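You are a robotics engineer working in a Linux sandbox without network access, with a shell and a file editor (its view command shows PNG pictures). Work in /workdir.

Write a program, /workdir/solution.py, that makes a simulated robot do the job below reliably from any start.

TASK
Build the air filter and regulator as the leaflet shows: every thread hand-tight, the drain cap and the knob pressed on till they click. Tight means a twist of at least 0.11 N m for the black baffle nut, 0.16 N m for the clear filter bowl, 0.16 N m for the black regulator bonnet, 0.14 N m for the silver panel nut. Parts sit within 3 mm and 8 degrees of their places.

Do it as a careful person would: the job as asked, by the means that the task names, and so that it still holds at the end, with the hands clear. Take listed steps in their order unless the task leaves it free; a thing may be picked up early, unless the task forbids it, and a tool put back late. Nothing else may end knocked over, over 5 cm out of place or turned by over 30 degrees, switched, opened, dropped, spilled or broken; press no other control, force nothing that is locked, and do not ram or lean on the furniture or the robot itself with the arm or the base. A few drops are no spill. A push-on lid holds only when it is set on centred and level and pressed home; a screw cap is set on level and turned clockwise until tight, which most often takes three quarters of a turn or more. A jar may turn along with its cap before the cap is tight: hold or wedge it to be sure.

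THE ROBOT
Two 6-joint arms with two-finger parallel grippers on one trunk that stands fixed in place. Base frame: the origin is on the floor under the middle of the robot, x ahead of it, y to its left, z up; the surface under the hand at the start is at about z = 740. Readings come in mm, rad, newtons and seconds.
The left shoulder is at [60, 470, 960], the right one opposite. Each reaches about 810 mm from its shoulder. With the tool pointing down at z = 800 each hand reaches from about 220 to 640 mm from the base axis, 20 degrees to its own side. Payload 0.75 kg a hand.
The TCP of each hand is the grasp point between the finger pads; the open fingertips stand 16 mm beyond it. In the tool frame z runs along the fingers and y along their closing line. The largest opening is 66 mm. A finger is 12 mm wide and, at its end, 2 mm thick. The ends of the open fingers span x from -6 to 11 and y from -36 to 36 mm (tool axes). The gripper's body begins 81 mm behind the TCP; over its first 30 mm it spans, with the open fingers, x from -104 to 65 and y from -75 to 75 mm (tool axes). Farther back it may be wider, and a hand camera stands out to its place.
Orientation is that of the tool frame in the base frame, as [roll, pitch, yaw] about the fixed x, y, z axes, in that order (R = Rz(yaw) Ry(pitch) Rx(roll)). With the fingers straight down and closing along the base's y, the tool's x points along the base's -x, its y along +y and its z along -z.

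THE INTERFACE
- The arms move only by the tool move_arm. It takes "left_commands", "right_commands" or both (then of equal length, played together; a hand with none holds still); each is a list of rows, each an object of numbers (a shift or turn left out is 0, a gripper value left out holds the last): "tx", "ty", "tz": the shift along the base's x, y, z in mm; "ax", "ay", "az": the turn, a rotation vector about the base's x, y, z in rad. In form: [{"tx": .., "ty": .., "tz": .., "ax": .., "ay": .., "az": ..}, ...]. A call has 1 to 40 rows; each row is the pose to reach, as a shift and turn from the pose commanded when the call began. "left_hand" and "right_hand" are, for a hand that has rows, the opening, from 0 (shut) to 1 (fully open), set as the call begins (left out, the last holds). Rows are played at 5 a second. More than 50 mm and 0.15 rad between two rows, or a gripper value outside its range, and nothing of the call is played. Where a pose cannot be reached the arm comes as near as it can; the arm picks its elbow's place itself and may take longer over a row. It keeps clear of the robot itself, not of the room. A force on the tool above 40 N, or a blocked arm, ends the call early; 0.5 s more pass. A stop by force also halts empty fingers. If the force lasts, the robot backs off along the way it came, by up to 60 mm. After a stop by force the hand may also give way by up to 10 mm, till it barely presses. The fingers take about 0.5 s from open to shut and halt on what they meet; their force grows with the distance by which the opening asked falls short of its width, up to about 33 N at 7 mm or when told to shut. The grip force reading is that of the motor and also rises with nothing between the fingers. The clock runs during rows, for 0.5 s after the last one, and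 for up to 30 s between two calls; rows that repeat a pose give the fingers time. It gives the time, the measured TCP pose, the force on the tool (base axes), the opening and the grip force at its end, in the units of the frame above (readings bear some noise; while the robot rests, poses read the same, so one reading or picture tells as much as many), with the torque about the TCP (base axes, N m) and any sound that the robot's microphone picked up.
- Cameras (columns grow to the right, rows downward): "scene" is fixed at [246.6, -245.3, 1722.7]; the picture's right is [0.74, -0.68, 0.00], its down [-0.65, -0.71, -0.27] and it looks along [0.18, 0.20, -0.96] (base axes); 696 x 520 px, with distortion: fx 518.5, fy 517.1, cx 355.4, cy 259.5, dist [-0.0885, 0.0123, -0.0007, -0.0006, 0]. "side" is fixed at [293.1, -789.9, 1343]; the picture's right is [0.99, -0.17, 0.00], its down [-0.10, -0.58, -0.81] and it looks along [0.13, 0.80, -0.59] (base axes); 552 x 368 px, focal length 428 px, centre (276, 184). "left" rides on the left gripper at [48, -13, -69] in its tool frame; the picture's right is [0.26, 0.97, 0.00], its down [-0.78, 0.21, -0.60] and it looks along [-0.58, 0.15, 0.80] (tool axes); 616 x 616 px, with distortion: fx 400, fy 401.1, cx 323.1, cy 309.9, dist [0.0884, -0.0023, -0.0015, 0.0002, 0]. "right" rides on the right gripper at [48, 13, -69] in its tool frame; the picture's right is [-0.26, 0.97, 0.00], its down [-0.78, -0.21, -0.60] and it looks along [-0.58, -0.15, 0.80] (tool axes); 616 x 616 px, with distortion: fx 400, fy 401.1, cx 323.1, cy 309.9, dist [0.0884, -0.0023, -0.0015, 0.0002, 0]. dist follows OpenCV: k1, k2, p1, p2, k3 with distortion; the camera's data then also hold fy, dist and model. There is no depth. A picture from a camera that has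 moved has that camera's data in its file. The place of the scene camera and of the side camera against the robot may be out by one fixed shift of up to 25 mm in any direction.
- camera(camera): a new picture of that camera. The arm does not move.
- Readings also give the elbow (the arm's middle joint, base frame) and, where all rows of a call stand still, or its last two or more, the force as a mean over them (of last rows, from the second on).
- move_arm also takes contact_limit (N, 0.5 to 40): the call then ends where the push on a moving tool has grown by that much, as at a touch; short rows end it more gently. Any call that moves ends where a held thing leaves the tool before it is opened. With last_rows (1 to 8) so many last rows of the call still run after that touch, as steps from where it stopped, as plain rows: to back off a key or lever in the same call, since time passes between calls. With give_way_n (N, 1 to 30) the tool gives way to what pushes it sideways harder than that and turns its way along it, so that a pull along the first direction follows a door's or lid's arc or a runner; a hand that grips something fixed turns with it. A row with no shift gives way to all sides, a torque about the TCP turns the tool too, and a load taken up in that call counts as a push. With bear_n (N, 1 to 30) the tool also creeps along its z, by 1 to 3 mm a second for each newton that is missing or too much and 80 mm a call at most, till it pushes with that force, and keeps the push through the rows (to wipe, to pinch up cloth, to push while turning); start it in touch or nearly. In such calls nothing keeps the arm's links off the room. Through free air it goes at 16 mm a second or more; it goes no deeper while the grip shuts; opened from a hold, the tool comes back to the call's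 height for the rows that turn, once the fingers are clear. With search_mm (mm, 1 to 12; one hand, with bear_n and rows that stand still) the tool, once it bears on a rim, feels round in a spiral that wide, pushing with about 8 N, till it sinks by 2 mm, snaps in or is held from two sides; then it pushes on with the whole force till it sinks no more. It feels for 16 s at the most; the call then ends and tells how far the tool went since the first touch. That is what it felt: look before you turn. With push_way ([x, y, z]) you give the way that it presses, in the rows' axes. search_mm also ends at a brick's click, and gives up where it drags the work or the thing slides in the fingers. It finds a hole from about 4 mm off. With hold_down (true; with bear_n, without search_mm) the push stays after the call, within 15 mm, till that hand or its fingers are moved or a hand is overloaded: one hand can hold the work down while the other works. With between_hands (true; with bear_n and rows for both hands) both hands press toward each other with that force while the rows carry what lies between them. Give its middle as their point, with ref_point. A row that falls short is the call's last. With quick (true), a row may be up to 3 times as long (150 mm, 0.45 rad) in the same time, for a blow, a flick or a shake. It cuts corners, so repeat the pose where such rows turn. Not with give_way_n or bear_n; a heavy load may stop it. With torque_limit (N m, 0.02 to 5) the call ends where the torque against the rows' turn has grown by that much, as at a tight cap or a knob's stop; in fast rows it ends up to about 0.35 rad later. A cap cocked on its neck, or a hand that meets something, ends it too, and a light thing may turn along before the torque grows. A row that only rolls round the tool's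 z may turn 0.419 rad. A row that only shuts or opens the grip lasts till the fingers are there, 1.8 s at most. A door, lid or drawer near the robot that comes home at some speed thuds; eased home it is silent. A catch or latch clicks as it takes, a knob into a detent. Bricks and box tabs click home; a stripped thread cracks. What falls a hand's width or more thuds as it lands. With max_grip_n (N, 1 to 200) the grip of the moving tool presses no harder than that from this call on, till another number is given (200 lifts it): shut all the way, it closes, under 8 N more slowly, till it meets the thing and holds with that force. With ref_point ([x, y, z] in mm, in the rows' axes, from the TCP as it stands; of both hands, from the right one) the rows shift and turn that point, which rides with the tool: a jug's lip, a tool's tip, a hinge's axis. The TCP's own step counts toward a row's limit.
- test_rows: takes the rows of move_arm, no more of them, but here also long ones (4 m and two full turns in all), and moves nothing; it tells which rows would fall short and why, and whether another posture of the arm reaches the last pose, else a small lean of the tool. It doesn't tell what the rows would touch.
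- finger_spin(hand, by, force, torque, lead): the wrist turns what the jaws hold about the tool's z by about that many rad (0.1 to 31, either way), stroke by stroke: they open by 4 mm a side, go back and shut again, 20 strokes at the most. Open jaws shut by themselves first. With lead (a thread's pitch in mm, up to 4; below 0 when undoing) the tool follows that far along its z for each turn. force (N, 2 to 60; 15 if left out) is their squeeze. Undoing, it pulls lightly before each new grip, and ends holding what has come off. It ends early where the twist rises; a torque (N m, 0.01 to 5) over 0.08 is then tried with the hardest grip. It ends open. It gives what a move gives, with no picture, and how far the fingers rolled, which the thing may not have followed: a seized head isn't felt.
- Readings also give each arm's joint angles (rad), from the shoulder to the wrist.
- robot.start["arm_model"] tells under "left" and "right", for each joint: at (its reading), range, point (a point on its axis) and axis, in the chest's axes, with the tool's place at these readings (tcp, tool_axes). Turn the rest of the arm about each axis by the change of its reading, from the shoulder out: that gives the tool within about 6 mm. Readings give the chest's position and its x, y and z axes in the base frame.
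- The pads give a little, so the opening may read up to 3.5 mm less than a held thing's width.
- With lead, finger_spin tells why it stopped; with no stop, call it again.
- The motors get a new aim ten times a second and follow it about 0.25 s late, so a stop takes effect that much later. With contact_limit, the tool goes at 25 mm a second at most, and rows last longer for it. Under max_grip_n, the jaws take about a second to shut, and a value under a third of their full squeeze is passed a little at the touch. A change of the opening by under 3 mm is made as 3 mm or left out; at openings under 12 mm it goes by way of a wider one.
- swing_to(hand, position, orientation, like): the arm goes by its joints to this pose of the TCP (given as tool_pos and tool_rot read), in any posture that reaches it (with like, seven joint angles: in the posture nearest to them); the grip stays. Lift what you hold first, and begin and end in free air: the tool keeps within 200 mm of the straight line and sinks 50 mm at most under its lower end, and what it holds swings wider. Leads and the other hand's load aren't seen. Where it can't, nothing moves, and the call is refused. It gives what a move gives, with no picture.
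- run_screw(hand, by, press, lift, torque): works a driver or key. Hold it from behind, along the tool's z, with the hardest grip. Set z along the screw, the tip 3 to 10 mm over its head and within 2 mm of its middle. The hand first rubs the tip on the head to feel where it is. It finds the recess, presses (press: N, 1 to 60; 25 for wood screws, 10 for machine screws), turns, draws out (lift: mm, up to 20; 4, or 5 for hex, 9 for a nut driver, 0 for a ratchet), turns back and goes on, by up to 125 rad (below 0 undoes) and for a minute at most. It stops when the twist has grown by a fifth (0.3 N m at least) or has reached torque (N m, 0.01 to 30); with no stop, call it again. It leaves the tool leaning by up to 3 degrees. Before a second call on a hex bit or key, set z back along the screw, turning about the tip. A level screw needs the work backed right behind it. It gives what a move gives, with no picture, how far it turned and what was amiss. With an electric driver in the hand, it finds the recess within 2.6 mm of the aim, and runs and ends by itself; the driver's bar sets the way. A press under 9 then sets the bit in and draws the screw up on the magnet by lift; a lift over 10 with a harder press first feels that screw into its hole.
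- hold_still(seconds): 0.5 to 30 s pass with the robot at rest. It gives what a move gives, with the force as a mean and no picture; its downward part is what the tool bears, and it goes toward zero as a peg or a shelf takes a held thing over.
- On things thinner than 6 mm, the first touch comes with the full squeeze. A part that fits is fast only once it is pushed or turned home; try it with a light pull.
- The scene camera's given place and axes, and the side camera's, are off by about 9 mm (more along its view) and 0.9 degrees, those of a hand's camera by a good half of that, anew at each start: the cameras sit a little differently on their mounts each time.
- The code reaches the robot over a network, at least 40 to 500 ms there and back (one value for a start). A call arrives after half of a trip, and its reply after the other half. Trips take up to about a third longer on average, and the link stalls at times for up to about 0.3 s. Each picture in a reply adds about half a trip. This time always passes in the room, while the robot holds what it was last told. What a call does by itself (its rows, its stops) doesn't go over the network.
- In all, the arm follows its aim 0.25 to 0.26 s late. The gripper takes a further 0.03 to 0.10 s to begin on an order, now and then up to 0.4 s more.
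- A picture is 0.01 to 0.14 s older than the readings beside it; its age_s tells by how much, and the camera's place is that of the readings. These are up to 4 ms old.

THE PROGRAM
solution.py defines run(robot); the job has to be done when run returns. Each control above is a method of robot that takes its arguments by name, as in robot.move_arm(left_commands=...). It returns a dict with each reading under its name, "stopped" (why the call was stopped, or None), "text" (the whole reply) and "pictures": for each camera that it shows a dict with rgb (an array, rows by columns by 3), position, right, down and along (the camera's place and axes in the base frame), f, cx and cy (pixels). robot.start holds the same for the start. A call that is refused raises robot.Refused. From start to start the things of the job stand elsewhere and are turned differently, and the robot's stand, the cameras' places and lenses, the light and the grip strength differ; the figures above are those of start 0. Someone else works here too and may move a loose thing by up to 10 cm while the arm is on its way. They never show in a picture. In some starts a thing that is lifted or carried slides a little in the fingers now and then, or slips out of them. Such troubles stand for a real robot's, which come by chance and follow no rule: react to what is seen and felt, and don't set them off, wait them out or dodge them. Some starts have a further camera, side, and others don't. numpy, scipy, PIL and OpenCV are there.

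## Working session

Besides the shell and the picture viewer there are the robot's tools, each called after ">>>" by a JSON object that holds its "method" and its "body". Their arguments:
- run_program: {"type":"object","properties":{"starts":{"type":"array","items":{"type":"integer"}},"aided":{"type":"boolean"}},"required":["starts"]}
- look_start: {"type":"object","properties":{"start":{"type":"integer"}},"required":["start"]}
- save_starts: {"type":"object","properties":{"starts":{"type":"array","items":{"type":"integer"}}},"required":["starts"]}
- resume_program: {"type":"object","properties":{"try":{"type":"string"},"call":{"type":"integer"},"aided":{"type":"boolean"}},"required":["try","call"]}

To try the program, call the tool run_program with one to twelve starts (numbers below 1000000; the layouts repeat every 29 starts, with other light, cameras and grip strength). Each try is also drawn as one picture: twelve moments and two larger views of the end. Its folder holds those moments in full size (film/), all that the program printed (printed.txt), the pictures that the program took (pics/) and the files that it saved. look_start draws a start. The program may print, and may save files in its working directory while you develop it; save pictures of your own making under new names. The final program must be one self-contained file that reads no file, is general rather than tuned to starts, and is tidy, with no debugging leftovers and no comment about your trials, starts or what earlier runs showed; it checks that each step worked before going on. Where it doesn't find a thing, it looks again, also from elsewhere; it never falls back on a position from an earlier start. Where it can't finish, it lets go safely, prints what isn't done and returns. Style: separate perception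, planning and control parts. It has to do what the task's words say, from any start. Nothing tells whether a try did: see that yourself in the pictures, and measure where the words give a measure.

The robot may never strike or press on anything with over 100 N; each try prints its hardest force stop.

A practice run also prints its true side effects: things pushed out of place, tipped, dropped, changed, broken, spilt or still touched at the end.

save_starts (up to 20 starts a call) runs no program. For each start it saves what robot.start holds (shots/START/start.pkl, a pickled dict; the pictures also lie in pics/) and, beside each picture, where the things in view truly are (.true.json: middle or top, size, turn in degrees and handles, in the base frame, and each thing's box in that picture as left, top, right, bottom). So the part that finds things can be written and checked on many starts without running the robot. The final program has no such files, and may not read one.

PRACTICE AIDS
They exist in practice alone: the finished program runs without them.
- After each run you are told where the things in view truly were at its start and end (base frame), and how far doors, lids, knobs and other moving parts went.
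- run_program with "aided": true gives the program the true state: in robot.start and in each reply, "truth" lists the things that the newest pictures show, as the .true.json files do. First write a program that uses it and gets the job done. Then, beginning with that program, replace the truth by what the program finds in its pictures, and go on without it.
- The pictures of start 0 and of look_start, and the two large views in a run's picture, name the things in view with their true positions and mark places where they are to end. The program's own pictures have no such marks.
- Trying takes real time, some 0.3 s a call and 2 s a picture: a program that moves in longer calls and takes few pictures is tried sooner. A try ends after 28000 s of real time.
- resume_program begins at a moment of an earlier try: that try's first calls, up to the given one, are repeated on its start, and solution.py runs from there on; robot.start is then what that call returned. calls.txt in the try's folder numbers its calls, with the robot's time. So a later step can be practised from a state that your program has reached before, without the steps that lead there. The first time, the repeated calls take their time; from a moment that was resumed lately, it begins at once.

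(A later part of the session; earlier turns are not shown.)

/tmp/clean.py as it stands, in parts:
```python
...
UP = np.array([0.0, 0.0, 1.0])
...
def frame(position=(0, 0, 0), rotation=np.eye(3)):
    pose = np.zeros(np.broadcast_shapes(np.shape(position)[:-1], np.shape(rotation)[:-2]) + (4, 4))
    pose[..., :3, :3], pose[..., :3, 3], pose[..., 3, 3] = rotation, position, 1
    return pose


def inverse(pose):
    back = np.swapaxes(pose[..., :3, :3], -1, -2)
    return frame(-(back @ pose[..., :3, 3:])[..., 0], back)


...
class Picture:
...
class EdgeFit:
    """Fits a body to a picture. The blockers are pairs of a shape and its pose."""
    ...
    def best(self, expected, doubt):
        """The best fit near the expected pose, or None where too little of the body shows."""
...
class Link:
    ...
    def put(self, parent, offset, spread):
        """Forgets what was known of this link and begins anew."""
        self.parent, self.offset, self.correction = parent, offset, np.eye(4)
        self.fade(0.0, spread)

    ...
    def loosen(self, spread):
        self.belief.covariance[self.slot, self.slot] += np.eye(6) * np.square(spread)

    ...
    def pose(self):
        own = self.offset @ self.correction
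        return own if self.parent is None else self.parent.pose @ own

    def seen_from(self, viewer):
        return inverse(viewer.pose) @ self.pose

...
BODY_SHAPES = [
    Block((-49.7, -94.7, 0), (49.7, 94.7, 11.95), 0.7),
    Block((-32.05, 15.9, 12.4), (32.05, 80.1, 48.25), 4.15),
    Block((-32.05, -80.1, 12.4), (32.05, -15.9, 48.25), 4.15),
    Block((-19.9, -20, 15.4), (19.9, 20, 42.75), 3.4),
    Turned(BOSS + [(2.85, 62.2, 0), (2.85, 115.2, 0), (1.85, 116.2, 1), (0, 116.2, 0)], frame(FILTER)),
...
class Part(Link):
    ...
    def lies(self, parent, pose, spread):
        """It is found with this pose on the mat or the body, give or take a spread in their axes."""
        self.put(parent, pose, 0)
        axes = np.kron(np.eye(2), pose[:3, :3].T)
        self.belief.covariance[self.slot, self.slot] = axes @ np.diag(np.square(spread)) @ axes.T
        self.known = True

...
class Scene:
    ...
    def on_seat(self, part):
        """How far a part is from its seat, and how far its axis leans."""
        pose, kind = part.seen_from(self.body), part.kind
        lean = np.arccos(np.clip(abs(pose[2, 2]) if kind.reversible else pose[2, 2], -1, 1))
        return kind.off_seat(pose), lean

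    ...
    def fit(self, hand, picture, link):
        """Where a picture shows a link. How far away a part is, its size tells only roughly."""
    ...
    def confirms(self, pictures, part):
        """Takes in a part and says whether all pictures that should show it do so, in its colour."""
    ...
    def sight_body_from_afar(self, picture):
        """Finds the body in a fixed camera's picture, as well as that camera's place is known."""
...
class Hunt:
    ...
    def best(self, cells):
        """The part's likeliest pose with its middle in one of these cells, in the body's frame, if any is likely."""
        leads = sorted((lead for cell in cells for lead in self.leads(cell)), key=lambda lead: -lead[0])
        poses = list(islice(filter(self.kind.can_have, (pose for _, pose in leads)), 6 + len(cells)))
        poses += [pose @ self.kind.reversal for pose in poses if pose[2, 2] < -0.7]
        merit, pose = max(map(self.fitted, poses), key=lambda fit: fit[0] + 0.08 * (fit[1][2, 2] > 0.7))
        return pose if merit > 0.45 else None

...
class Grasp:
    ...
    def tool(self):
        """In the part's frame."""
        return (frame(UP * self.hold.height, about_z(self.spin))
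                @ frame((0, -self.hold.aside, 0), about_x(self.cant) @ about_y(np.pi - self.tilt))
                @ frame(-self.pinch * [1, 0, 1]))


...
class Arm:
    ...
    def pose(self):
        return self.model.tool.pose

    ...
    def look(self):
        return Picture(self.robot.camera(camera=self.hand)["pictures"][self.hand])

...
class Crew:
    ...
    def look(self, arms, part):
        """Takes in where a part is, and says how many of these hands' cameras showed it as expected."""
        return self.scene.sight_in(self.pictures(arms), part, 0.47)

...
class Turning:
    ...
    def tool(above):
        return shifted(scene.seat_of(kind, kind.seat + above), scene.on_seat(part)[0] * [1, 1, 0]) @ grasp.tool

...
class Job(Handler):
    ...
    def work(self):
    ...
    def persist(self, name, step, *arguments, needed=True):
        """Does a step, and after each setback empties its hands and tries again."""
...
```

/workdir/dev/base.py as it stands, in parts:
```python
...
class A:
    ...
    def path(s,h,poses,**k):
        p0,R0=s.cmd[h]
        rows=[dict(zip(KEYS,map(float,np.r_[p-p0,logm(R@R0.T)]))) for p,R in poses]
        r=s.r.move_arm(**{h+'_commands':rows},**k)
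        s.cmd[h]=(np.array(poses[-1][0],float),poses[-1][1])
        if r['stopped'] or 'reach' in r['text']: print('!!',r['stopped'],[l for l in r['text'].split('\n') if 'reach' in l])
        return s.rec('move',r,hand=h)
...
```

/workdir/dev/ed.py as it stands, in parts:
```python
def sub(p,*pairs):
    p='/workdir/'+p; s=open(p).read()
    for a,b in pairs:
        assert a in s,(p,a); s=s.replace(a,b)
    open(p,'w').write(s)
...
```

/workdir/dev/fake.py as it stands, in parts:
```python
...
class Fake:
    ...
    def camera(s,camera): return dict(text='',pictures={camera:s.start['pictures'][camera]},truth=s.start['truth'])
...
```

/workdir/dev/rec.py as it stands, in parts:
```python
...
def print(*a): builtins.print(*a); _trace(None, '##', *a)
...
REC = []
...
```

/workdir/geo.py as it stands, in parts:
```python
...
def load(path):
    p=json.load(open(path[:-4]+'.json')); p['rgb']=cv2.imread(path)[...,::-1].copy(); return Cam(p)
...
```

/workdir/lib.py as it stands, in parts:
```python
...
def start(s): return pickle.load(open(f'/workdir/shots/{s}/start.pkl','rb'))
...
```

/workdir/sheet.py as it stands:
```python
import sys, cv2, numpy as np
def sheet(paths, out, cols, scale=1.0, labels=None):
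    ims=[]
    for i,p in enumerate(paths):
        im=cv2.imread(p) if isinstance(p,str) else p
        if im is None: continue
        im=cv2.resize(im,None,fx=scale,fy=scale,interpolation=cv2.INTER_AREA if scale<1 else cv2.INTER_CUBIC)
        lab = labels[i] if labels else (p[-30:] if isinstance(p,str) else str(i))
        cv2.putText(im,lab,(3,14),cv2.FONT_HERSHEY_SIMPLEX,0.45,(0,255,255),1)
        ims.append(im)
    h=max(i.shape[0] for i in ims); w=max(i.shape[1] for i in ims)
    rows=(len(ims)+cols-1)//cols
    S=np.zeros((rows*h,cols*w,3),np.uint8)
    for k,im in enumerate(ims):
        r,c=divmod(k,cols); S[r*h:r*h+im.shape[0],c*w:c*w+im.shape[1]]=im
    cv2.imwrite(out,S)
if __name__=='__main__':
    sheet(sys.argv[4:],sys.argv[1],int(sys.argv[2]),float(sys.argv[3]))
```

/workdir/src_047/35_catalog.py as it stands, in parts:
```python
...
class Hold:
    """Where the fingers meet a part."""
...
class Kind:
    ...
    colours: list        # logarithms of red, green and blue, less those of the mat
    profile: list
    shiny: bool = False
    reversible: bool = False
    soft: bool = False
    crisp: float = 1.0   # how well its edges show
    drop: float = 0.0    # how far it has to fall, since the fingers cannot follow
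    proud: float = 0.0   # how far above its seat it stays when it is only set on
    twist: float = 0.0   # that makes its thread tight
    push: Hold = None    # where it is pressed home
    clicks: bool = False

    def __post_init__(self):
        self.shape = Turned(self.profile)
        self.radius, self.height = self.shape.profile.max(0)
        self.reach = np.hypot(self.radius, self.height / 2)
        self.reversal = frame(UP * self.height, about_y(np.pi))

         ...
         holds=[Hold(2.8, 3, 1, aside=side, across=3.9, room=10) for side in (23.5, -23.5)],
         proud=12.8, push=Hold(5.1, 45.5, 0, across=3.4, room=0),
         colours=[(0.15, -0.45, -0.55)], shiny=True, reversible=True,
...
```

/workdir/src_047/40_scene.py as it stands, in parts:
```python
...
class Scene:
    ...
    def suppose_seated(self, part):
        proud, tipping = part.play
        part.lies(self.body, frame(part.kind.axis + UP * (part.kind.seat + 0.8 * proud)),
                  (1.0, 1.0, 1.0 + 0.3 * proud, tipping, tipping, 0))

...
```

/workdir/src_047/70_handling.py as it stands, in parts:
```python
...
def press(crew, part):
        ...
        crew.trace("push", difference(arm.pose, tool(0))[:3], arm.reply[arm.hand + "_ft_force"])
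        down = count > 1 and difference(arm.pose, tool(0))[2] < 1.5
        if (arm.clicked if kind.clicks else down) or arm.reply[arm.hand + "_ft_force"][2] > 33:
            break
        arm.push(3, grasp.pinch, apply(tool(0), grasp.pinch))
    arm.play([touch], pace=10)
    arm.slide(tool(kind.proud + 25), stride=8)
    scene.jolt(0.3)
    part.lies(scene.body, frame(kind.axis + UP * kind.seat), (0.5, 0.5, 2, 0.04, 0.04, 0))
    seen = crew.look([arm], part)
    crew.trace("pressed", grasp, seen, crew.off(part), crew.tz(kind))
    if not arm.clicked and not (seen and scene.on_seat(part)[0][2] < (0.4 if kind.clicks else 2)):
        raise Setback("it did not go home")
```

```bash
cd /workdir && cat > dev/cleanlog.py <<'EOF'
def clean_files(run):
    run='runs/'+run
    cams=[int(l.split()[0]) for l in open(run+'/calls.txt') if 'camera' in l]
    files=sorted((x for x in glob.glob(run+'/pics/*.png') if '/000_' not in x),key=lambda x:int(os.path.basename(x).split('_')[0]))
    return dict(zip(cams,files))
def filepic(f): return Picture({**json.load(open(f[:-4]+'.json')),'rgb':cv2.imread(f)[...,::-1].copy()})
_B={}
def clean_scene(run,ns):
    F=clean_files(run); sc=Scene(start(0)); pics={}
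    if run not in _B: sc.sight_body_from_afar(filepic(F[min(F)])); _B[run]=sc.mat.pose
    sc.mat.put(None,_B[run],0); sc.body.put(sc.mat,np.eye(4),0)
    for n in ns:
        h=F[n].split('_')[-1][:-4]; p=pics[h]=filepic(F[n]); m=sc.hands[h]
        if (run,n) not in _B:
            E=inverse(p.given_pose)@sc.body.pose
            _B[run,n]=EdgeFit(p,BODY_SHAPES).best(E,np.diag(np.repeat([16,.05],3)**2))
        s=_B[run,n]
        if s is None or s.support<.6: return None,None
        cam=sc.body.pose@inverse(s.pose); m.tool.put(None,cam@inverse(m.camera.offset),0); m.camera.put(None,cam,(.3,.3,.5,.001,.001,.001))
        m.mat_colour=np.median(p.colours,axis=(0,1))
    sc.colour_fits=lambda *a:1
    return sc,pics
EOF
cat > dev/sealfit.py <<'EOF'
exec(open('lib.py').read()); exec(open('dev/cleanlog.py').read())
def trial(sc,pics,tip,zs,z0):
    p=sc.parts[1]
    p.lies(sc.body, frame(p.kind.axis + UP * (p.kind.seat + z0)),(1,1,zs,tip,tip,0))
    ok=sc.confirms(pics,p); off,lean=sc.on_seat(p); a=p.seen_from(sc.body)[:2,2]
    sup=[sc.fit(h,q,p) for h,q in pics.items()]
    return '%s z%4.1f t%4.1f hi%4.0f s%s'%('Y' if ok else 'n',off[2],np.degrees(lean),np.degrees(np.arctan2(-a[1],-a[0])),'/'.join('%.2f'%s.support if s else '-' for s in sup))
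for run,ns in [('047_start97',(143,164,186,208,229,246,251,286))]:
    for n in ns:
        if clean_scene(run,(n-1,n))[0] is None: print(run,n,'no body'); continue
        print(run,n,' | '.join(trial(*clean_scene(run,(n-1,n)),*a) for a in ((.054,4.84,10.2),(.1,4.84,10.2),(.16,4.84,10.2))),flush=True)
EOF
time python3 - < dev/sealfit.py; for s in 047_start98 047_start101 043_start93; do echo $s; awk 'NR>=90 && NR<=260 {printf "%s%s ", $1, substr($4,1,1)}' runs/$s/calls.txt | sed -E 's/[0-9]+m /./g'; echo; done
```

```text
047_start97 143 no body
047_start97 164 Y z 8.3 t 7.3 hi  10 s0.69/0.66 | Y z 6.5 t15.5 hi  19 s0.70/0.66 | Y z 8.3 t15.4 hi  11 s0.77/0.69
047_start97 186 Y z 8.8 t 7.9 hi  10 s0.73/0.63 | Y z 8.7 t 8.7 hi   5 s0.73/0.67 | Y z 8.1 t19.4 hi   3 s0.77/0.72
047_start97 208 Y z 8.7 t 8.2 hi   5 s0.67/0.62 | Y z 8.1 t19.1 hi   4 s0.77/0.73 | Y z 8.7 t17.1 hi   9 s0.71/0.68
047_start97 229 n z 6.9 t 1.8 hi  18 s0.64/0.53 | Y z10.0 t17.1 hi  -6 s0.75/0.73 | Y z 8.9 t21.9 hi  -5 s0.77/0.75
047_start97 246 n z 6.5 t 4.9 hi  35 s0.69/0.53 | Y z 9.9 t17.1 hi  -3 s0.73/0.70 | Y z 7.6 t17.2 hi -10 s0.71/0.64
047_start97 251 n z-2.4 t 3.6 hi 148 s0.61/0.49 | n z-2.5 t 3.9 hi 149 s0.60/0.47 | n z-2.5 t 4.1 hi 148 s0.60/0.48
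047_start97 286 Y z11.3 t 0.4 hi 140 s0.88/0.70 | Y z11.3 t 0.4 hi 140 s0.88/0.70 | Y z11.3 t 0.4 hi 140 s0.88/0.70
047_start98
90c 91c ...95c 96c .98c 99c ...103c 104c ..107c ...111c .113c .115c .........125c ..128c 129c .131c 132c .134c 135c ...139c 140c ....145c .147c ...........159c .......167c 168c ....173c .175c ..........186c ...190c ...194c 195c ...199c .201c .203c .....209c ..212c 213c .215c 216c ..219c 220c ...224c 225c ..228c ...232c .234c .236c ...240c ...244c 245c .247c 248c ..251c 252c .....258c 259c .
047_start101
90c .92c 93c ..96c 97c ...101c 102c ....107c .109c ............122c .......130c 131c ...135c .137c ......144c ..147c ....152c 153c ...157c .159c .161c ...165c ..168c 169c .171c 172c ....177c 178c ...182c 183c ..186c .188c .190c ...194c .196c .198c ...202c ...206c 207c .209c 210c ....215c 216c .....222c 223c ...227c 228c ..231c ...235c .237c .239c ...243c ...247c 248c .250c 251c ..254c 255c ...259c 260c 
043_start93
..92c 93c .95c 96c ..99c 100c ...104c 105c ....110c .112c ..........123c .....129c 130c ....135c .137c ......144c ..147c .149c ...153c .155c .157c ...161c ..164c ........173c ...177c 178c ...182c .184c .186c ...190c ..193c 194c .196c 197c ...201c 202c ...206c 207c ..210c ...214c .216c .218c ...222c ...226c 227c .229c 230c ..233c 234c .....240c 241c ...245c 246c ..249c ...253c .255c .257c ...
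real	0m15.045s
user	0m25.482s
sys	0m0.866s
```

```bash
cd /workdir && python3 - <<'EOF'
exec(open('dev/ed.py').read())
sub('src/35_catalog.py',
("""    twist: float = 0.0   # that makes its thread tight
""","""    cocks: float = 0.0   # by about how much it may jam askew on its way down
    twist: float = 0.0   # that makes its thread tight
"""),
("proud=12.8, push=Hold(5.1","proud=12.8, cocks=0.1, push=Hold(5.1"))
sub('src/40_scene.py',
("""        proud, tipping = part.play
        part.lies(self.body,""","""        proud, tipping = part.play
        tipping += part.kind.cocks
        part.lies(self.body,"""))
sub('src/70_handling.py',
("""    part.lies(scene.body, frame(kind.axis + UP * kind.seat), (0.5, 0.5, 2, 0.04, 0.04, 0))
    seen = crew.look([arm], part)
""","""    part.lies(scene.body, frame(kind.axis + UP * kind.seat), (0.5, 0.5, 2, 0.04, 0.04, 0))
    part.loosen(kind.cocks * np.array([0, 0, 1.5 * kind.radius, 1.5, 1.5, 0]))
    seen = crew.look([arm], part)
"""))
EOF
cat > dev/seal.py <<'EOF'
RESUME=None
_plan_push=plan_push; NPUSH=[0]
def plan_push(scene, part):
    g=_plan_push(scene,part); NPUSH[0]+=1
    if NPUSH[0]<=1:
        side=[2.0,-2.0][int(abs(REC[0].start['left_tool_pos'][0])*10)%2]
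        g=replace(g,hold=replace(g.hold,aside=side)); REC[1].trace('ASIDE',side)
    return g
def go(job):
    def build():
        P=job.scene.parts
        job.persist('wake',job.wake); job.persist('look',job.search,P)
        job.persist('seal',job.mount,P[1:2])
    job.build=build; job.work()
EOF
sed -n '/^class Grasp/,/^class /p' src/50_planning.py | head -50; sh mk.sh dev/seal.py
```

```text
class Grasp:
    """The tool leans from the part's axis by the tilt, toward the spin. With a cant, the closing
    line is not square to the axis, and the part swings round as the fingers shut."""
    hand: str
    hold: Hold
    tilt: float
    spin: float
    cant: float = 0.0

    @property
    def opening(self):
        return min(self.hold.width + self.hold.room, FULL_OPENING)

    @property
    def pinch(self):
        """The point of the part's axis at the height of the hold, in the tool's frame."""
        across = TIP_MIDDLE + self.hold.across * np.sign(self.tilt + 0.01)
        return np.stack(np.broadcast_arrays(across, self.hold.aside, 17 - self.hold.depth), -1)

    @property
    def tool(self):
        """In the part's frame."""
        return (frame(UP * self.hold.height, about_z(self.spin))
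                @ frame((0, -self.hold.aside, 0), about_x(self.cant) @ about_y(np.pi - self.tilt))
                @ frame(-self.pinch * [1, 0, 1]))


class Access:
```

>>> {"method": "run_program", "body": {"starts": [97,98,101,93,81,85,9,3,103], "aided": true}}

```text
start 97: the program ran to its end; ended at 270 s after 106 calls; force stops 0; side effects: none; picture: runs/048_start97/film.png
truly, at the start (base frame, mm): red bowl seal middle [395.0, 20.0, 761.0], turned -90.0 degrees; white swirl vane middle [395.0, 100.0, 758.0], turned -90.0 degrees; bronze filter element middle [395.0, 175.0, 768.0], turned -90.0 degrees; black bowl guard middle [515.0, 175.0, 782.0], turned -90.0 degrees; small valve spring middle [461.0, -265.0, 763.0], turned 102.0 degrees; brass poppet middle [370.0, -227.0, 767.0], turned -160.0 degrees; white valve seat middle [395.0, -400.0, 763.0], turned -90.0 degrees; black diaphragm middle [629.0, -86.0, 759.0], turned -73.0 degrees; green main spring middle [480.0, -325.0, 768.0], turned -90.0 degrees; steel spring button middle [379.0, -135.0, 759.0], turned -106.0 degrees; black baffle nut middle [331.0, 60.0, 754.0], turned 120.0 degrees; clear filter bowl middle [590.0, 90.0, 800.0], turned -90.0 degrees; orange drain cap middle [480.0, 95.0, 759.0], turned -90.0 degrees; black regulator bonnet middle [549.0, -399.0, 778.0], turned 7.0 degrees; silver panel nut middle [729.0, -381.0, 745.0], turned 118.0 degrees; blue adjusting knob middle [594.0, -291.0, 767.0], turned -139.0 degrees
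truly, at the end (base frame, mm): red bowl seal middle [539.0, -67.0, 804.0], turned -84.0 degrees; white swirl vane middle [395.0, 100.0, 758.0], turned -90.0 degrees; bronze filter element middle [395.0, 175.0, 768.0], turned -90.0 degrees; black bowl guard middle [515.0, 175.0, 782.0], turned -90.0 degrees; small valve spring middle [461.0, -265.0, 763.0], turned 102.0 degrees; brass poppet middle [370.0, -227.0, 767.0], turned -160.0 degrees; white valve seat middle [395.0, -400.0, 763.0], turned -90.0 degrees; black diaphragm middle [629.0, -86.0, 759.0], turned -73.0 degrees; green main spring middle [480.0, -325.0, 768.0], turned -90.0 degrees; steel spring button middle [379.0, -135.0, 759.0], turned -106.0 degrees; black baffle nut middle [331.0, 60.0, 754.0], turned 119.0 degrees; clear filter bowl middle [590.0, 90.0, 800.0], turned -90.0 degrees; orange drain cap middle [480.0, 95.0, 759.0], turned -90.0 degrees; black regulator bonnet middle [550.0, -394.0, 778.0], turned 71.0 degrees; silver panel nut middle [729.0, -381.0, 745.0], turned 118.0 degrees; blue adjusting knob middle [594.0, -291.0, 767.0], turned -139.0 degrees
Not done: small valve spring, brass poppet, white swirl vane, white valve seat, bronze filter element, black diaphragm, black baffle nut, green main spring, steel spring button, black regulator bonnet, clear filter bowl, silver panel nut, black bowl guard, blue adjusting knob, orange drain cap
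calls 106 real 430 cpu 84 MB 355

start 98: the program ran to its end; ended at 283 s after 123 calls; force stops 0; side effects: none; picture: runs/048_start98/film.png
truly, at the start (base frame, mm): red bowl seal middle [345.0, 120.0, 761.0], turned -90.0 degrees; white swirl vane middle [345.0, 200.0, 758.0], turned -90.0 degrees; bronze filter element middle [345.0, 275.0, 768.0], turned -90.0 degrees; black bowl guard middle [465.0, 275.0, 782.0], turned -90.0 degrees; small valve spring middle [277.0, -105.0, 751.0], turned -146.0 degrees; brass poppet middle [373.0, -144.0, 767.0], turned 18.0 degrees; white valve seat middle [345.0, -300.0, 763.0], turned -90.0 degrees; black diaphragm middle [493.0, 129.0, 759.0], turned -89.0 degrees; green main spring middle [434.0, -190.0, 768.0], turned -10.0 degrees; steel spring button middle [417.0, -321.0, 759.0], turned 29.0 degrees; black baffle nut middle [586.0, 287.0, 759.0], turned -101.0 degrees; clear filter bowl middle [540.0, 190.0, 800.0], turned -90.0 degrees; orange drain cap middle [430.0, 195.0, 759.0], turned -90.0 degrees; black regulator bonnet middle [564.0, -359.0, 767.0], turned -94.0 degrees; silver panel nut middle [591.0, -27.0, 757.0], turned -37.0 degrees; blue adjusting knob middle [535.0, -271.0, 767.0], turned 105.0 degrees
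truly, at the end (base frame, mm): red bowl seal middle [490.0, 33.0, 805.0], turned -104.0 degrees; white swirl vane middle [345.0, 200.0, 758.0], turned -90.0 degrees; bronze filter element middle [345.0, 275.0, 768.0], turned -90.0 degrees; black bowl guard middle [465.0, 275.0, 782.0], turned -90.0 degrees; small valve spring middle [277.0, -105.0, 751.0], turned -146.0 degrees; brass poppet middle [373.0, -144.0, 767.0], turned 18.0 degrees; white valve seat middle [345.0, -300.0, 763.0], turned -90.0 degrees; black diaphragm middle [493.0, 129.0, 759.0], turned -89.0 degrees; green main spring middle [434.0, -190.0, 768.0], turned -10.0 degrees; steel spring button middle [417.0, -321.0, 759.0], turned 29.0 degrees; black baffle nut middle [586.0, 287.0, 759.0], turned -101.0 degrees; clear filter bowl middle [540.0, 190.0, 800.0], turned -90.0 degrees; orange drain cap middle [430.0, 195.0, 759.0], turned -90.0 degrees; black regulator bonnet middle [569.0, -359.0, 767.0], turned -6.0 degrees; silver panel nut middle [591.0, -27.0, 757.0], turned -37.0 degrees; blue adjusting knob middle [535.0, -271.0, 767.0], turned 105.0 degrees
Setback, seal: it did not go home
Not done: small valve spring, brass poppet, white swirl vane, white valve seat, bronze filter element, black diaphragm, black baffle nut, green main spring, steel spring button, black regulator bonnet, clear filter bowl, silver panel nut, black bowl guard, blue adjusting knob, orange drain cap
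calls 123 real 456 cpu 67 MB 325

start 101: the program ran to its end; ended at 315 s after 139 calls; force stops 0; side effects: none; picture: runs/048_start101/film.png
truly, at the start (base frame, mm): red bowl seal middle [345.0, 170.0, 761.0], turned -90.0 degrees; white swirl vane middle [345.0, 250.0, 758.0], turned -90.0 degrees; bronze filter element middle [345.0, 325.0, 768.0], turned -90.0 degrees; black bowl guard middle [465.0, 325.0, 782.0], turned -90.0 degrees; small valve spring middle [276.0, -187.0, 751.0], turned -86.0 degrees; brass poppet middle [390.0, -51.0, 767.0], turned 135.0 degrees; white valve seat middle [345.0, -250.0, 763.0], turned -90.0 degrees; black diaphragm middle [420.0, -273.0, 759.0], turned -165.0 degrees; green main spring middle [430.0, -175.0, 768.0], turned -90.0 degrees; steel spring button middle [479.0, -245.0, 759.0], turned 167.0 degrees; clear filter bowl middle [540.0, 240.0, 800.0], turned -90.0 degrees; orange drain cap middle [430.0, 245.0, 759.0], turned -90.0 degrees; black regulator bonnet middle [575.0, -276.0, 778.0], turned 162.0 degrees; silver panel nut middle [485.0, -116.0, 757.0], turned 12.0 degrees; blue adjusting knob middle [631.0, -178.0, 755.0], turned -34.0 degrees; filter regulator body middle [490.0, 35.0, 811.0], turned -90.0 degrees
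truly, at the end (base frame, mm): red bowl seal middle [490.0, 83.0, 804.0], turned -112.0 degrees; white swirl vane middle [345.0, 250.0, 758.0], turned -90.0 degrees; bronze filter element middle [345.0, 325.0, 768.0], turned -90.0 degrees; black bowl guard middle [465.0, 325.0, 782.0], turned -90.0 degrees; small valve spring middle [276.0, -187.0, 751.0], turned -86.0 degrees; brass poppet middle [390.0, -51.0, 767.0], turned 135.0 degrees; white valve seat middle [345.0, -250.0, 763.0], turned -90.0 degrees; black diaphragm middle [420.0, -273.0, 759.0], turned -165.0 degrees; green main spring middle [430.0, -175.0, 768.0], turned -90.0 degrees; steel spring button middle [479.0, -245.0, 759.0], turned 167.0 degrees; black baffle nut middle [280.0, 6.0, 754.0], turned 13.0 degrees; clear filter bowl middle [540.0, 240.0, 800.0], turned -90.0 degrees; orange drain cap middle [430.0, 245.0, 759.0], turned -90.0 degrees; black regulator bonnet middle [576.0, -271.0, 778.0], turned 77.0 degrees; silver panel nut middle [485.0, -116.0, 757.0], turned 12.0 degrees; blue adjusting knob middle [631.0, -178.0, 755.0], turned -34.0 degrees
Setback, seal: it did not go home
!! 108 move_arm stopped in row 4 (left hand): the held thing left the tool [reset]
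Setback, seal: stopped in row 4 (left hand): the held thing left the tool; the commanded pose is now the measured one
Not done: small valve spring, brass poppet, white swirl vane, white valve seat, bronze filter element, black diaphragm, black baffle nut, green main spring, steel spring button, black regulator bonnet, clear filter bowl, silver panel nut, black bowl guard, blue adjusting knob, orange drain cap
calls 139 real 451 cpu 65 MB 557

start 93: the program ran to its end; ended at 357 s after 173 calls; force stops 0; side effects: none; picture: runs/048_start93/film.png
truly, at the start (base frame, mm): red bowl seal middle [395.0, 170.0, 761.0], turned -90.0 degrees; white swirl vane middle [395.0, 250.0, 758.0], turned -90.0 degrees; bronze filter element middle [395.0, 325.0, 768.0], turned -90.0 degrees; black bowl guard middle [515.0, 325.0, 782.0], turned -90.0 degrees; small valve spring middle [446.0, -103.0, 763.0], turned 146.0 degrees; brass poppet middle [316.0, -128.0, 748.0], turned -99.0 degrees; white valve seat middle [395.0, -250.0, 763.0], turned -90.0 degrees; black diaphragm middle [346.0, 48.0, 759.0], turned 83.0 degrees; green main spring middle [349.0, -243.0, 768.0], turned 116.0 degrees; steel spring button middle [498.0, -256.0, 759.0], turned 150.0 degrees; black baffle nut middle [601.0, 330.0, 759.0], turned -146.0 degrees; clear filter bowl middle [590.0, 240.0, 800.0], turned -90.0 degrees; orange drain cap middle [480.0, 245.0, 759.0], turned -90.0 degrees; black regulator bonnet middle [612.0, -260.0, 778.0], turned 34.0 degrees; silver panel nut middle [684.0, -108.0, 745.0], turned -66.0 degrees; blue adjusting knob middle [572.0, -170.0, 767.0], turned -12.0 degrees
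truly, at the end (base frame, mm): red bowl seal middle [539.0, 83.0, 804.0], turned -83.0 degrees; white swirl vane middle [395.0, 250.0, 758.0], turned -90.0 degrees; bronze filter element middle [395.0, 325.0, 768.0], turned -90.0 degrees; black bowl guard middle [515.0, 325.0, 782.0], turned -90.0 degrees; small valve spring middle [446.0, -103.0, 763.0], turned 146.0 degrees; brass poppet middle [316.0, -128.0, 748.0], turned -99.0 degrees; white valve seat middle [395.0, -250.0, 763.0], turned -90.0 degrees; black diaphragm middle [346.0, 48.0, 759.0], turned 83.0 degrees; green main spring middle [349.0, -243.0, 768.0], turned 116.0 degrees; steel spring button middle [498.0, -256.0, 759.0], turned 150.0 degrees; black baffle nut middle [601.0, 330.0, 759.0], turned -146.0 degrees; clear filter bowl middle [590.0, 240.0, 800.0], turned -90.0 degrees; orange drain cap middle [480.0, 245.0, 759.0], turned -90.0 degrees; black regulator bonnet middle [615.0, -264.0, 778.0], turned -52.0 degrees; silver panel nut middle [684.0, -108.0, 745.0], turned -66.0 degrees; blue adjusting knob middle [572.0, -170.0, 767.0], turned -12.0 degrees
Setback, seal: it did not go home
Setback, seal: it did not go home
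Setback, seal: the fingers did not get hold of it
Not done: small valve spring, brass poppet, white swirl vane, white valve seat, bronze filter element, black diaphragm, black baffle nut, green main spring, steel spring button, black regulator bonnet, clear filter bowl, silver panel nut, black bowl guard, blue adjusting knob, orange drain cap
calls 173 real 511 cpu 72 MB 437

start 81: the program ran to its end; ended at 363 s after 148 calls; force stops 0; side effects: none; picture: runs/048_start81/film.png
truly, at the start (base frame, mm): red bowl seal middle [345.0, 70.0, 761.0], turned -90.0 degrees; white swirl vane middle [345.0, 150.0, 758.0], turned -90.0 degrees; bronze filter element middle [345.0, 225.0, 768.0], turned -90.0 degrees; black bowl guard middle [465.0, 225.0, 782.0], turned -90.0 degrees; small valve spring middle [309.0, -272.0, 763.0], turned 24.0 degrees; brass poppet middle [327.0, -165.0, 767.0], turned 74.0 degrees; white valve seat middle [345.0, -350.0, 763.0], turned -90.0 degrees; black diaphragm middle [584.0, -372.0, 759.0], turned -120.0 degrees; green main spring middle [433.0, -251.0, 768.0], turned 160.0 degrees; steel spring button middle [314.0, -106.0, 759.0], turned -104.0 degrees; black baffle nut middle [603.0, -15.0, 756.0], turned -47.0 degrees; clear filter bowl middle [540.0, 140.0, 800.0], turned -90.0 degrees; orange drain cap middle [430.0, 145.0, 759.0], turned -90.0 degrees; black regulator bonnet middle [502.0, -396.0, 778.0], turned 117.0 degrees; silver panel nut middle [639.0, -82.0, 745.0], turned 92.0 degrees; blue adjusting knob middle [630.0, -189.0, 755.0], turned -120.0 degrees
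truly, at the end (base frame, mm): red bowl seal middle [490.0, -17.0, 804.0], turned 173.0 degrees; white swirl vane middle [345.0, 150.0, 758.0], turned -90.0 degrees; bronze filter element middle [345.0, 225.0, 768.0], turned -90.0 degrees; black bowl guard middle [465.0, 225.0, 782.0], turned -90.0 degrees; small valve spring middle [309.0, -272.0, 763.0], turned 24.0 degrees; brass poppet middle [327.0, -165.0, 767.0], turned 74.0 degrees; white valve seat middle [345.0, -350.0, 763.0], turned -90.0 degrees; black diaphragm middle [584.0, -372.0, 759.0], turned -120.0 degrees; green main spring middle [433.0, -251.0, 768.0], turned 160.0 degrees; steel spring button middle [314.0, -106.0, 759.0], turned -104.0 degrees; black baffle nut middle [603.0, -15.0, 756.0], turned -47.0 degrees; clear filter bowl middle [540.0, 140.0, 800.0], turned -90.0 degrees; orange drain cap middle [430.0, 145.0, 759.0], turned -90.0 degrees; black regulator bonnet middle [500.0, -392.0, 778.0], turned 120.0 degrees; silver panel nut middle [639.0, -82.0, 745.0], turned 92.0 degrees; blue adjusting knob middle [630.0, -189.0, 755.0], turned -120.0 degrees
Setback, seal: it did not go home
Not done: small valve spring, brass poppet, white swirl vane, white valve seat, bronze filter element, black diaphragm, black baffle nut, green main spring, steel spring button, black regulator bonnet, clear filter bowl, silver panel nut, black bowl guard, blue adjusting knob, orange drain cap
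calls 148 real 503 cpu 77 MB 358

start 85: the program ran to its end; ended at 332 s after 141 calls; force stops 0; side effects: none; picture: runs/048_start85/film.png
truly, at the start (base frame, mm): red bowl seal middle [395.0, 120.0, 761.0], turned -90.0 degrees; white swirl vane middle [395.0, 200.0, 758.0], turned -90.0 degrees; bronze filter element middle [395.0, 275.0, 768.0], turned -90.0 degrees; black bowl guard middle [515.0, 275.0, 782.0], turned -90.0 degrees; small valve spring middle [376.0, -246.0, 763.0], turned 161.0 degrees; brass poppet middle [434.0, -160.0, 767.0], turned 26.0 degrees; white valve seat middle [395.0, -300.0, 763.0], turned -90.0 degrees; black diaphragm middle [490.0, -150.0, 759.0], turned -90.0 degrees; green main spring middle [438.0, -374.0, 751.0], turned -179.0 degrees; steel spring button middle [617.0, -327.0, 759.0], turned 17.0 degrees; black baffle nut middle [367.0, -16.0, 759.0], turned -58.0 degrees; clear filter bowl middle [590.0, 190.0, 800.0], turned -90.0 degrees; orange drain cap middle [480.0, 195.0, 759.0], turned -90.0 degrees; black regulator bonnet middle [467.0, -392.0, 766.0], turned 13.0 degrees; silver panel nut middle [664.0, -178.0, 752.0], turned 155.0 degrees; blue adjusting knob middle [560.0, -154.0, 767.0], turned -114.0 degrees
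truly, at the end (base frame, mm): red bowl seal middle [539.0, 33.0, 805.0], turned -94.0 degrees; white swirl vane middle [395.0, 200.0, 758.0], turned -90.0 degrees; bronze filter element middle [395.0, 275.0, 768.0], turned -90.0 degrees; black bowl guard middle [515.0, 275.0, 782.0], turned -90.0 degrees; small valve spring middle [376.0, -246.0, 763.0], turned 161.0 degrees; brass poppet middle [434.0, -160.0, 767.0], turned 26.0 degrees; white valve seat middle [395.0, -300.0, 763.0], turned -90.0 degrees; black diaphragm middle [490.0, -150.0, 759.0], turned -90.0 degrees; green main spring middle [438.0, -374.0, 751.0], turned -179.0 degrees; steel spring button middle [617.0, -327.0, 759.0], turned 17.0 degrees; black baffle nut middle [367.0, -16.0, 759.0], turned -58.0 degrees; clear filter bowl middle [590.0, 190.0, 800.0], turned -90.0 degrees; orange drain cap middle [480.0, 195.0, 759.0], turned -90.0 degrees; black regulator bonnet middle [467.0, -392.0, 766.0], turned 13.0 degrees; silver panel nut middle [664.0, -178.0, 751.0], turned 155.0 degrees; blue adjusting knob middle [560.0, -154.0, 767.0], turned -114.0 degrees
Setback, seal: it did not go home
Not done: small valve spring, brass poppet, white swirl vane, white valve seat, bronze filter element, black diaphragm, black baffle nut, green main spring, steel spring button, black regulator bonnet, clear filter bowl, silver panel nut, black bowl guard, blue adjusting knob, orange drain cap
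calls 141 real 493 cpu 82 MB 324

start 9: the program ran to its end; ended at 392 s after 144 calls; force stops 0; side effects: none; picture: runs/048_start9/film.png
truly, at the start (base frame, mm): red bowl seal middle [345.0, 120.0, 761.0], turned -90.0 degrees; white swirl vane middle [345.0, 200.0, 758.0], turned -90.0 degrees; bronze filter element middle [345.0, 275.0, 768.0], turned -90.0 degrees; black bowl guard middle [465.0, 275.0, 782.0], turned -90.0 degrees; small valve spring middle [305.0, -94.0, 763.0], turned -170.0 degrees; brass poppet middle [297.0, -213.0, 767.0], turned -90.0 degrees; white valve seat middle [345.0, -300.0, 763.0], turned -90.0 degrees; black diaphragm middle [410.0, -308.0, 759.0], turned -150.0 degrees; green main spring middle [570.0, 14.0, 768.0], turned 16.0 degrees; steel spring button middle [636.0, -325.0, 747.0], turned 115.0 degrees; black baffle nut middle [590.0, 66.0, 759.0], turned -169.0 degrees; clear filter bowl middle [540.0, 190.0, 800.0], turned -90.0 degrees; orange drain cap middle [430.0, 195.0, 759.0], turned -90.0 degrees; black regulator bonnet middle [490.0, -308.0, 778.0], turned -103.0 degrees; silver panel nut middle [562.0, -227.0, 757.0], turned 120.0 degrees; blue adjusting knob middle [480.0, -217.0, 767.0], turned -96.0 degrees
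truly, at the end (base frame, mm): red bowl seal middle [490.0, 33.0, 804.0], turned -102.0 degrees; white swirl vane middle [345.0, 200.0, 758.0], turned -90.0 degrees; bronze filter element middle [345.0, 275.0, 768.0], turned -90.0 degrees; black bowl guard middle [465.0, 275.0, 782.0], turned -90.0 degrees; small valve spring middle [305.0, -94.0, 763.0], turned -170.0 degrees; brass poppet middle [297.0, -213.0, 767.0], turned -90.0 degrees; white valve seat middle [345.0, -300.0, 763.0], turned -90.0 degrees; black diaphragm middle [410.0, -308.0, 759.0], turned -150.0 degrees; green main spring middle [570.0, 14.0, 768.0], turned 16.0 degrees; steel spring button middle [636.0, -325.0, 747.0], turned 115.0 degrees; black baffle nut middle [590.0, 66.0, 759.0], turned -169.0 degrees; clear filter bowl middle [540.0, 190.0, 800.0], turned -90.0 degrees; orange drain cap middle [430.0, 195.0, 759.0], turned -90.0 degrees; black regulator bonnet middle [495.0, -311.0, 778.0], turned -26.0 degrees; silver panel nut middle [562.0, -227.0, 757.0], turned 120.0 degrees; blue adjusting knob middle [480.0, -217.0, 767.0], turned -96.0 degrees
Setback, seal: it did not go home
!! 114 move_arm stopped in row 5 (left hand): the held thing left the tool [reset]
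Setback, seal: stopped in row 5 (left hand): the held thing left the tool; the commanded pose is now the measured one
Not done: small valve spring, brass poppet, white swirl vane, white valve seat, bronze filter element, black diaphragm, black baffle nut, green main spring, steel spring button, black regulator bonnet, clear filter bowl, silver panel nut, black bowl guard, blue adjusting knob, orange drain cap
calls 144 real 534 cpu 89 MB 462

start 3: the program ran to its end; ended at 234 s after 99 calls; force stops 0; side effects: none; picture: runs/048_start3/film.png
truly, at the start (base frame, mm): red bowl seal middle [345.0, 20.0, 761.0], turned -90.0 degrees; white swirl vane middle [345.0, 100.0, 758.0], turned -90.0 degrees; bronze filter element middle [345.0, 175.0, 768.0], turned -90.0 degrees; black bowl guard middle [465.0, 175.0, 782.0], turned -90.0 degrees; small valve spring middle [317.0, -275.0, 763.0], turned -166.0 degrees; brass poppet middle [376.0, -194.0, 767.0], turned 30.0 degrees; white valve seat middle [345.0, -400.0, 763.0], turned -90.0 degrees; black diaphragm middle [440.0, -250.0, 759.0], turned -90.0 degrees; green main spring middle [430.0, -325.0, 768.0], turned -90.0 degrees; steel spring button middle [425.0, -400.0, 759.0], turned -90.0 degrees; black baffle nut middle [281.0, -106.0, 754.0], turned -33.0 degrees; clear filter bowl middle [540.0, 90.0, 800.0], turned -90.0 degrees; orange drain cap middle [430.0, 95.0, 759.0], turned -90.0 degrees; black regulator bonnet middle [495.0, -457.0, 767.0], turned -20.0 degrees; silver panel nut middle [610.0, -184.0, 752.0], turned 151.0 degrees; blue adjusting knob middle [591.0, -282.0, 767.0], turned -114.0 degrees
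truly, at the end (base frame, mm): red bowl seal middle [490.0, -67.0, 804.0], turned -36.0 degrees; white swirl vane middle [345.0, 100.0, 758.0], turned -90.0 degrees; bronze filter element middle [345.0, 175.0, 768.0], turned -90.0 degrees; black bowl guard middle [465.0, 175.0, 782.0], turned -90.0 degrees; small valve spring middle [317.0, -275.0, 763.0], turned -166.0 degrees; brass poppet middle [376.0, -194.0, 767.0], turned 30.0 degrees; white valve seat middle [345.0, -400.0, 763.0], turned -90.0 degrees; black diaphragm middle [440.0, -250.0, 759.0], turned -90.0 degrees; green main spring middle [430.0, -325.0, 768.0], turned -90.0 degrees; steel spring button middle [425.0, -400.0, 759.0], turned -90.0 degrees; black baffle nut middle [281.0, -106.0, 754.0], turned -32.0 degrees; clear filter bowl middle [540.0, 90.0, 800.0], turned -90.0 degrees; orange drain cap middle [430.0, 95.0, 759.0], turned -90.0 degrees; black regulator bonnet middle [500.0, -458.0, 767.0], turned -15.0 degrees; silver panel nut middle [610.0, -184.0, 752.0], turned 152.0 degrees; blue adjusting knob middle [591.0, -282.0, 767.0], turned -114.0 degrees
Not done: small valve spring, brass poppet, white swirl vane, white valve seat, bronze filter element, black diaphragm, black baffle nut, green main spring, steel spring button, black regulator bonnet, clear filter bowl, silver panel nut, black bowl guard, blue adjusting knob, orange drain cap
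calls 99 real 389 cpu 67 MB 365

start 103: the program ran to its end; ended at 379 s after 137 calls; force stops 0; side effects: none; picture: runs/048_start103/film.png
truly, at the start (base frame, mm): red bowl seal middle [395.0, 20.0, 761.0], turned -90.0 degrees; white swirl vane middle [395.0, 100.0, 758.0], turned -90.0 degrees; bronze filter element middle [395.0, 175.0, 768.0], turned -90.0 degrees; black bowl guard middle [515.0, 175.0, 782.0], turned -90.0 degrees; small valve spring middle [385.0, -294.0, 763.0], turned 93.0 degrees; brass poppet middle [347.0, -184.0, 767.0], turned 172.0 degrees; white valve seat middle [395.0, -400.0, 763.0], turned -90.0 degrees; black diaphragm middle [633.0, -45.0, 759.0], turned 87.0 degrees; green main spring middle [315.0, -65.0, 751.0], turned -81.0 degrees; steel spring button middle [382.0, -145.0, 759.0], turned -146.0 degrees; black baffle nut middle [338.0, 75.0, 756.0], turned -19.0 degrees; clear filter bowl middle [590.0, 90.0, 800.0], turned -90.0 degrees; orange drain cap middle [480.0, 95.0, 759.0], turned -90.0 degrees; black regulator bonnet middle [688.0, -497.0, 766.0], turned -35.0 degrees; silver panel nut middle [675.0, -178.0, 745.0], turned 78.0 degrees; blue adjusting knob middle [672.0, -355.0, 755.0], turned -44.0 degrees
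truly, at the end (base frame, mm): red bowl seal middle [539.0, -67.0, 804.0], turned -121.0 degrees; white swirl vane middle [395.0, 100.0, 758.0], turned -90.0 degrees; bronze filter element middle [395.0, 175.0, 768.0], turned -90.0 degrees; black bowl guard middle [515.0, 175.0, 782.0], turned -90.0 degrees; small valve spring middle [385.0, -294.0, 763.0], turned 93.0 degrees; brass poppet middle [347.0, -184.0, 767.0], turned 172.0 degrees; white valve seat middle [395.0, -400.0, 763.0], turned -90.0 degrees; black diaphragm middle [633.0, -45.0, 759.0], turned 87.0 degrees; green main spring middle [315.0, -65.0, 751.0], turned -81.0 degrees; steel spring button middle [382.0, -145.0, 759.0], turned -146.0 degrees; black baffle nut middle [338.0, 75.0, 756.0], turned -19.0 degrees; clear filter bowl middle [590.0, 90.0, 800.0], turned -90.0 degrees; orange drain cap middle [480.0, 95.0, 759.0], turned -90.0 degrees; black regulator bonnet middle [688.0, -497.0, 766.0], turned -35.0 degrees; silver panel nut middle [675.0, -178.0, 745.0], turned 78.0 degrees; blue adjusting knob middle [672.0, -355.0, 755.0], turned -44.0 degrees
Setback, seal: it did not go home
Not done: small valve spring, brass poppet, white swirl vane, white valve seat, bronze filter element, black diaphragm, black baffle nut, green main spring, steel spring button, black regulator bonnet, clear filter bowl, silver panel nut, black bowl guard, blue adjusting knob, orange drain cap
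calls 137 real 488 cpu 70 MB 432
```

```bash
cd /workdir && for s in 97 98 101 93 81 85 9 3 103; do echo "== $s"; grep -E " on (True|False)|pressed|examined|carry|Setback|pick|found red" runs/048_start$s/trace.txt | sed 's/red bowl seal//; s/h5\/w46\/r0//; s/the commanded.*//' | cut -c1-130 | tail -n +3; done
```

```text
== 97
70 pick right h3/w3/r10 t50 s0 c0 2.1
90 on True [-0.1 -0.2 58.2 -0.3 -0.6] TRUE [-0.0, 4.0, 58.0] y-83 t1
104 pressed right  t25 s40 c0 1 [-0.   0.1 47.  -0.3 -0.3] TRUE [-1.0, 4.0, 47.0] y-84 t0
== 98
56 pick right h3/w3/r10 t50 s30 c0 1.7
75 on True [ 0.4  1.4 58.   1.4  8.7] TRUE [1.0, 5.0, 57.0] y-104 t9
95 pressed left  t25 s350 c0 1 [ 0.2 -0.3 57.1  1.5  4.3] TRUE [1.0, 3.0, 57.0] y-103 t5
95 ## Setback, seal: it did not go home
104 examined  True [ 0.  -0.3 57.4  1.3  4.7] TRUE [1.0, 3.0, 57.0] y-103 t5
121 pressed left  t25 s340 c0 1 [ 0.1  0.1 47.8 -0.7  0.2] TRUE [1.0, 2.0, 48.0] y-104 t0
== 101
46 pick right h3/w3/r10 t50 s90 c0 1.9
64 on True [ 0.1  0.6 59.4  0.1 -0.4] TRUE [-1.0, -0.0, 59.0] y-111 t0
85 pressed left  t15 s320 c0 1 [ 0.4  0.6 51.1 13.5  6.4] TRUE [0.0, -1.0, 54.0] y-112 t16
85 ## Setback, seal: it did not go home
94 examined  True [ 0.1  0.3 54.8 11.  11.4] TRUE [1.0, -1.0, 54.0] y-112 t16
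94 carry  True 9.2 left h3/w3/r10 t50 s20 c0 [ 0.1  0.3 54.8 11.  11.4]
107 pick left h3/w3/r10 t52 s335 c24 1.8
108 ## Setback, seal: stopped in row 4 (left hand): the held thing left the tool; 
120 examined  True [-0.2  0.4 54.8  6.5  6.5] TRUE [-0.0, -1.0, 54.0] y-111 t9
137 pressed left  t15 s310 c0 1 [ 0.2  0.2 47.7  0.6 -0. ] TRUE [-1.0, -2.0, 47.0] y-112 t0
== 93
48 pick left h3/w3/r10 t50 s50 c0 2.0
66 on True [-0.6 -0.4 59.8 -0.1 -0.6] TRUE [-6.0, -3.0, 59.0] y-142 t1
80 pressed left  t25 s320 c0 1 [ -0.1  -0.5  51.1  -3.2 -12.1] TRUE [-5.0, -3.0, 54.0] y-143 t16
80 ## Setback, seal: it did not go home
87 examined  True [  0.1   0.1  54.9  -9.4 -12.8] TRUE [-5.0, -3.0, 54.0] y-143 t16
87 carry  True 9.0 left h3/w3/r10 t50 s20 c0 [  0.1   0.1  54.9  -9.4 -12.8]
98 pick left h3/w3/r10 t50 s310 c-24 1.6
116 on True [ 0.7  0.2 59.2  1.8  0.4] TRUE [-4.0, -2.0, 59.0] y-80 t2
132 pressed left  t25 s310 c0 1 [ 0.4  0.1 53.4 -7.5 -9.5] TRUE [-5.0, -2.0, 53.0] y-83 t13
132 ## Setback, seal: it did not go home
139 examined  True [ 0.2  0.2 53.6 -8.  -9.6] TRUE [-5.0, -2.0, 53.0] y-83 t13
139 carry  True 12.8 left h3/w3/r10 t50 s20 c0 [ 0.2  0.2 53.6 -8.  -9.6]
150 pick left h3/w3/r10 t50 s315 c-36 0.0
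150 ## Setback, seal: the fingers did not get hold of it
157 examined  True [ 0.   0.3 52.8 -5.1 -7.5] TRUE [-5.0, -2.0, 52.0] y-83 t9
171 pressed left  t25 s330 c0 1 [ 0.   0.1 47.2 -0.   0.2] TRUE [-6.0, -2.0, 47.0] y-83 t0
== 81
58 pick right h3/w3/r10 t50 s10 c0 1.6
78 on True [-0.7 -0.2 60.   0.3 -0.3] TRUE [1.0, 2.0, 59.0] y-102 t0
95 pressed right  t25 s50 c0 1 [  0.3  -0.1  53.5  14.3 -10.3] TRUE [3.0, 1.0, 55.0] y-106 t19
95 ## Setback, seal: it did not go home
102 examined  True [  0.1  -0.4  56.   12.5 -13.3] TRUE [3.0, 1.0, 55.0] y-106 t19
102 carry  True 8.3 right h3/w3/r10 t50 s0 c0 [  0.1  -0.4  56.   12.5 -13.3]
113 pick right h3/w3/r10 t50 s75 c-12 2.2
131 on True [-0.5 -0.6 59.9  0.1 -0.2] TRUE [1.0, 2.0, 59.0] y173 t0
146 pressed right  t25 s50 c0 1 [-0.   0.  47.   0.  -0.2] TRUE [3.0, 3.0, 47.0] y173 t0
== 85
72 pick right h3/w3/r10 t50 s40 c0 1.7
93 on True [ 0.7 -0.8 59.9  0.6 -0.7] TRUE [3.0, 2.0, 59.0] y-95 t1
116 pressed left  t30 s320 c0 1 [ 0.2 -0.2 59.3  1.9 -0.5] TRUE [2.0, 3.0, 58.0] y-95 t2
116 ## Setback, seal: it did not go home
125 examined  True [ 0.3 -0.3 59.   1.6 -0.8] TRUE [2.0, 3.0, 58.0] y-95 t2
139 pressed left  t30 s310 c0 1 [-0.1 -0.1 47.5 -0.8  0.6] TRUE [1.0, 2.0, 48.0] y-94 t0
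== 9
63 pick right h3/w3/r10 t50 s30 c0 1.8
80 on True [-0.7 -0.8 59.4 -1.5 -1.6] TRUE [-2.0, 3.0, 59.0] y-104 t2
94 pressed left  t20 s310 c0 1 [-0.  -0.3 52.2 -7.6 -9.9] TRUE [-2.0, 4.0, 54.0] y-103 t17
94 ## Setback, seal: it did not go home
103 examined  True [  0.    0.1  55.  -13.  -10.4] TRUE [-2.0, 4.0, 54.0] y-103 t17
103 carry  True 8.8 left h3/w3/r10 t50 s270 c0 [  0.    0.1  55.  -13.  -10.4]
113 pick left h3/w3/r10 t52 s300 c-24 2.2
114 ## Setback, seal: stopped in row 5 (left hand): the held thing left the tool; 
126 examined  True [-0.2 -0.  57.2 -6.  -3.2] TRUE [-2.0, 4.0, 57.0] y-102 t7
142 pressed left  t20 s300 c0 1 [-0.3 -0.3 47.5  0.3  0. ] TRUE [-1.0, 4.0, 47.0] y-102 t0
== 3
56 pick left h3/w3/r10 t50 s230 c0 1.7
74 on True [-0.1  0.9 59.4 -0.7  1.4] TRUE [2.0, 2.0, 59.0] y-36 t1
96 pressed right  t15 s40 c0 1 [ 0.1 -0.1 46.8  0.3  0.2] TRUE [2.0, 1.0, 47.0] y-36 t0
== 103
53 pick right h3/w3/r10 t50 s0 c0 1.7
71 on True [-1.1 -0.1 59.5 -1.4  0. ] TRUE [1.0, 5.0, 59.0] y-88 t1
85 pressed right  t25 s40 c0 1 [ 0.3 -0.2 50.7  9.2 -7.5] TRUE [2.0, 4.0, 54.0] y-89 t16
85 ## Setback, seal: it did not go home
92 examined  True [ -0.5  -0.2  55.1   7.3 -12.9] TRUE [2.0, 4.0, 54.0] y-89 t16
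92 carry  True 8.8 right h3/w3/r10 t50 s0 c0 [ -0.5  -0.2  55.1   7.3 -12.9]
103 pick right h3/w3/r10 t50 s25 c-24 2.6
121 on True [ 0.2 -0.7 58.6 -2.7 -1.5] TRUE [1.0, 4.0, 58.0] y-122 t3
135 pressed right  t25 s60 c0 1 [-0.3  0.2 47.3  0.3  0.1] TRUE [1.0, 5.0, 47.0] y-121 t0
```

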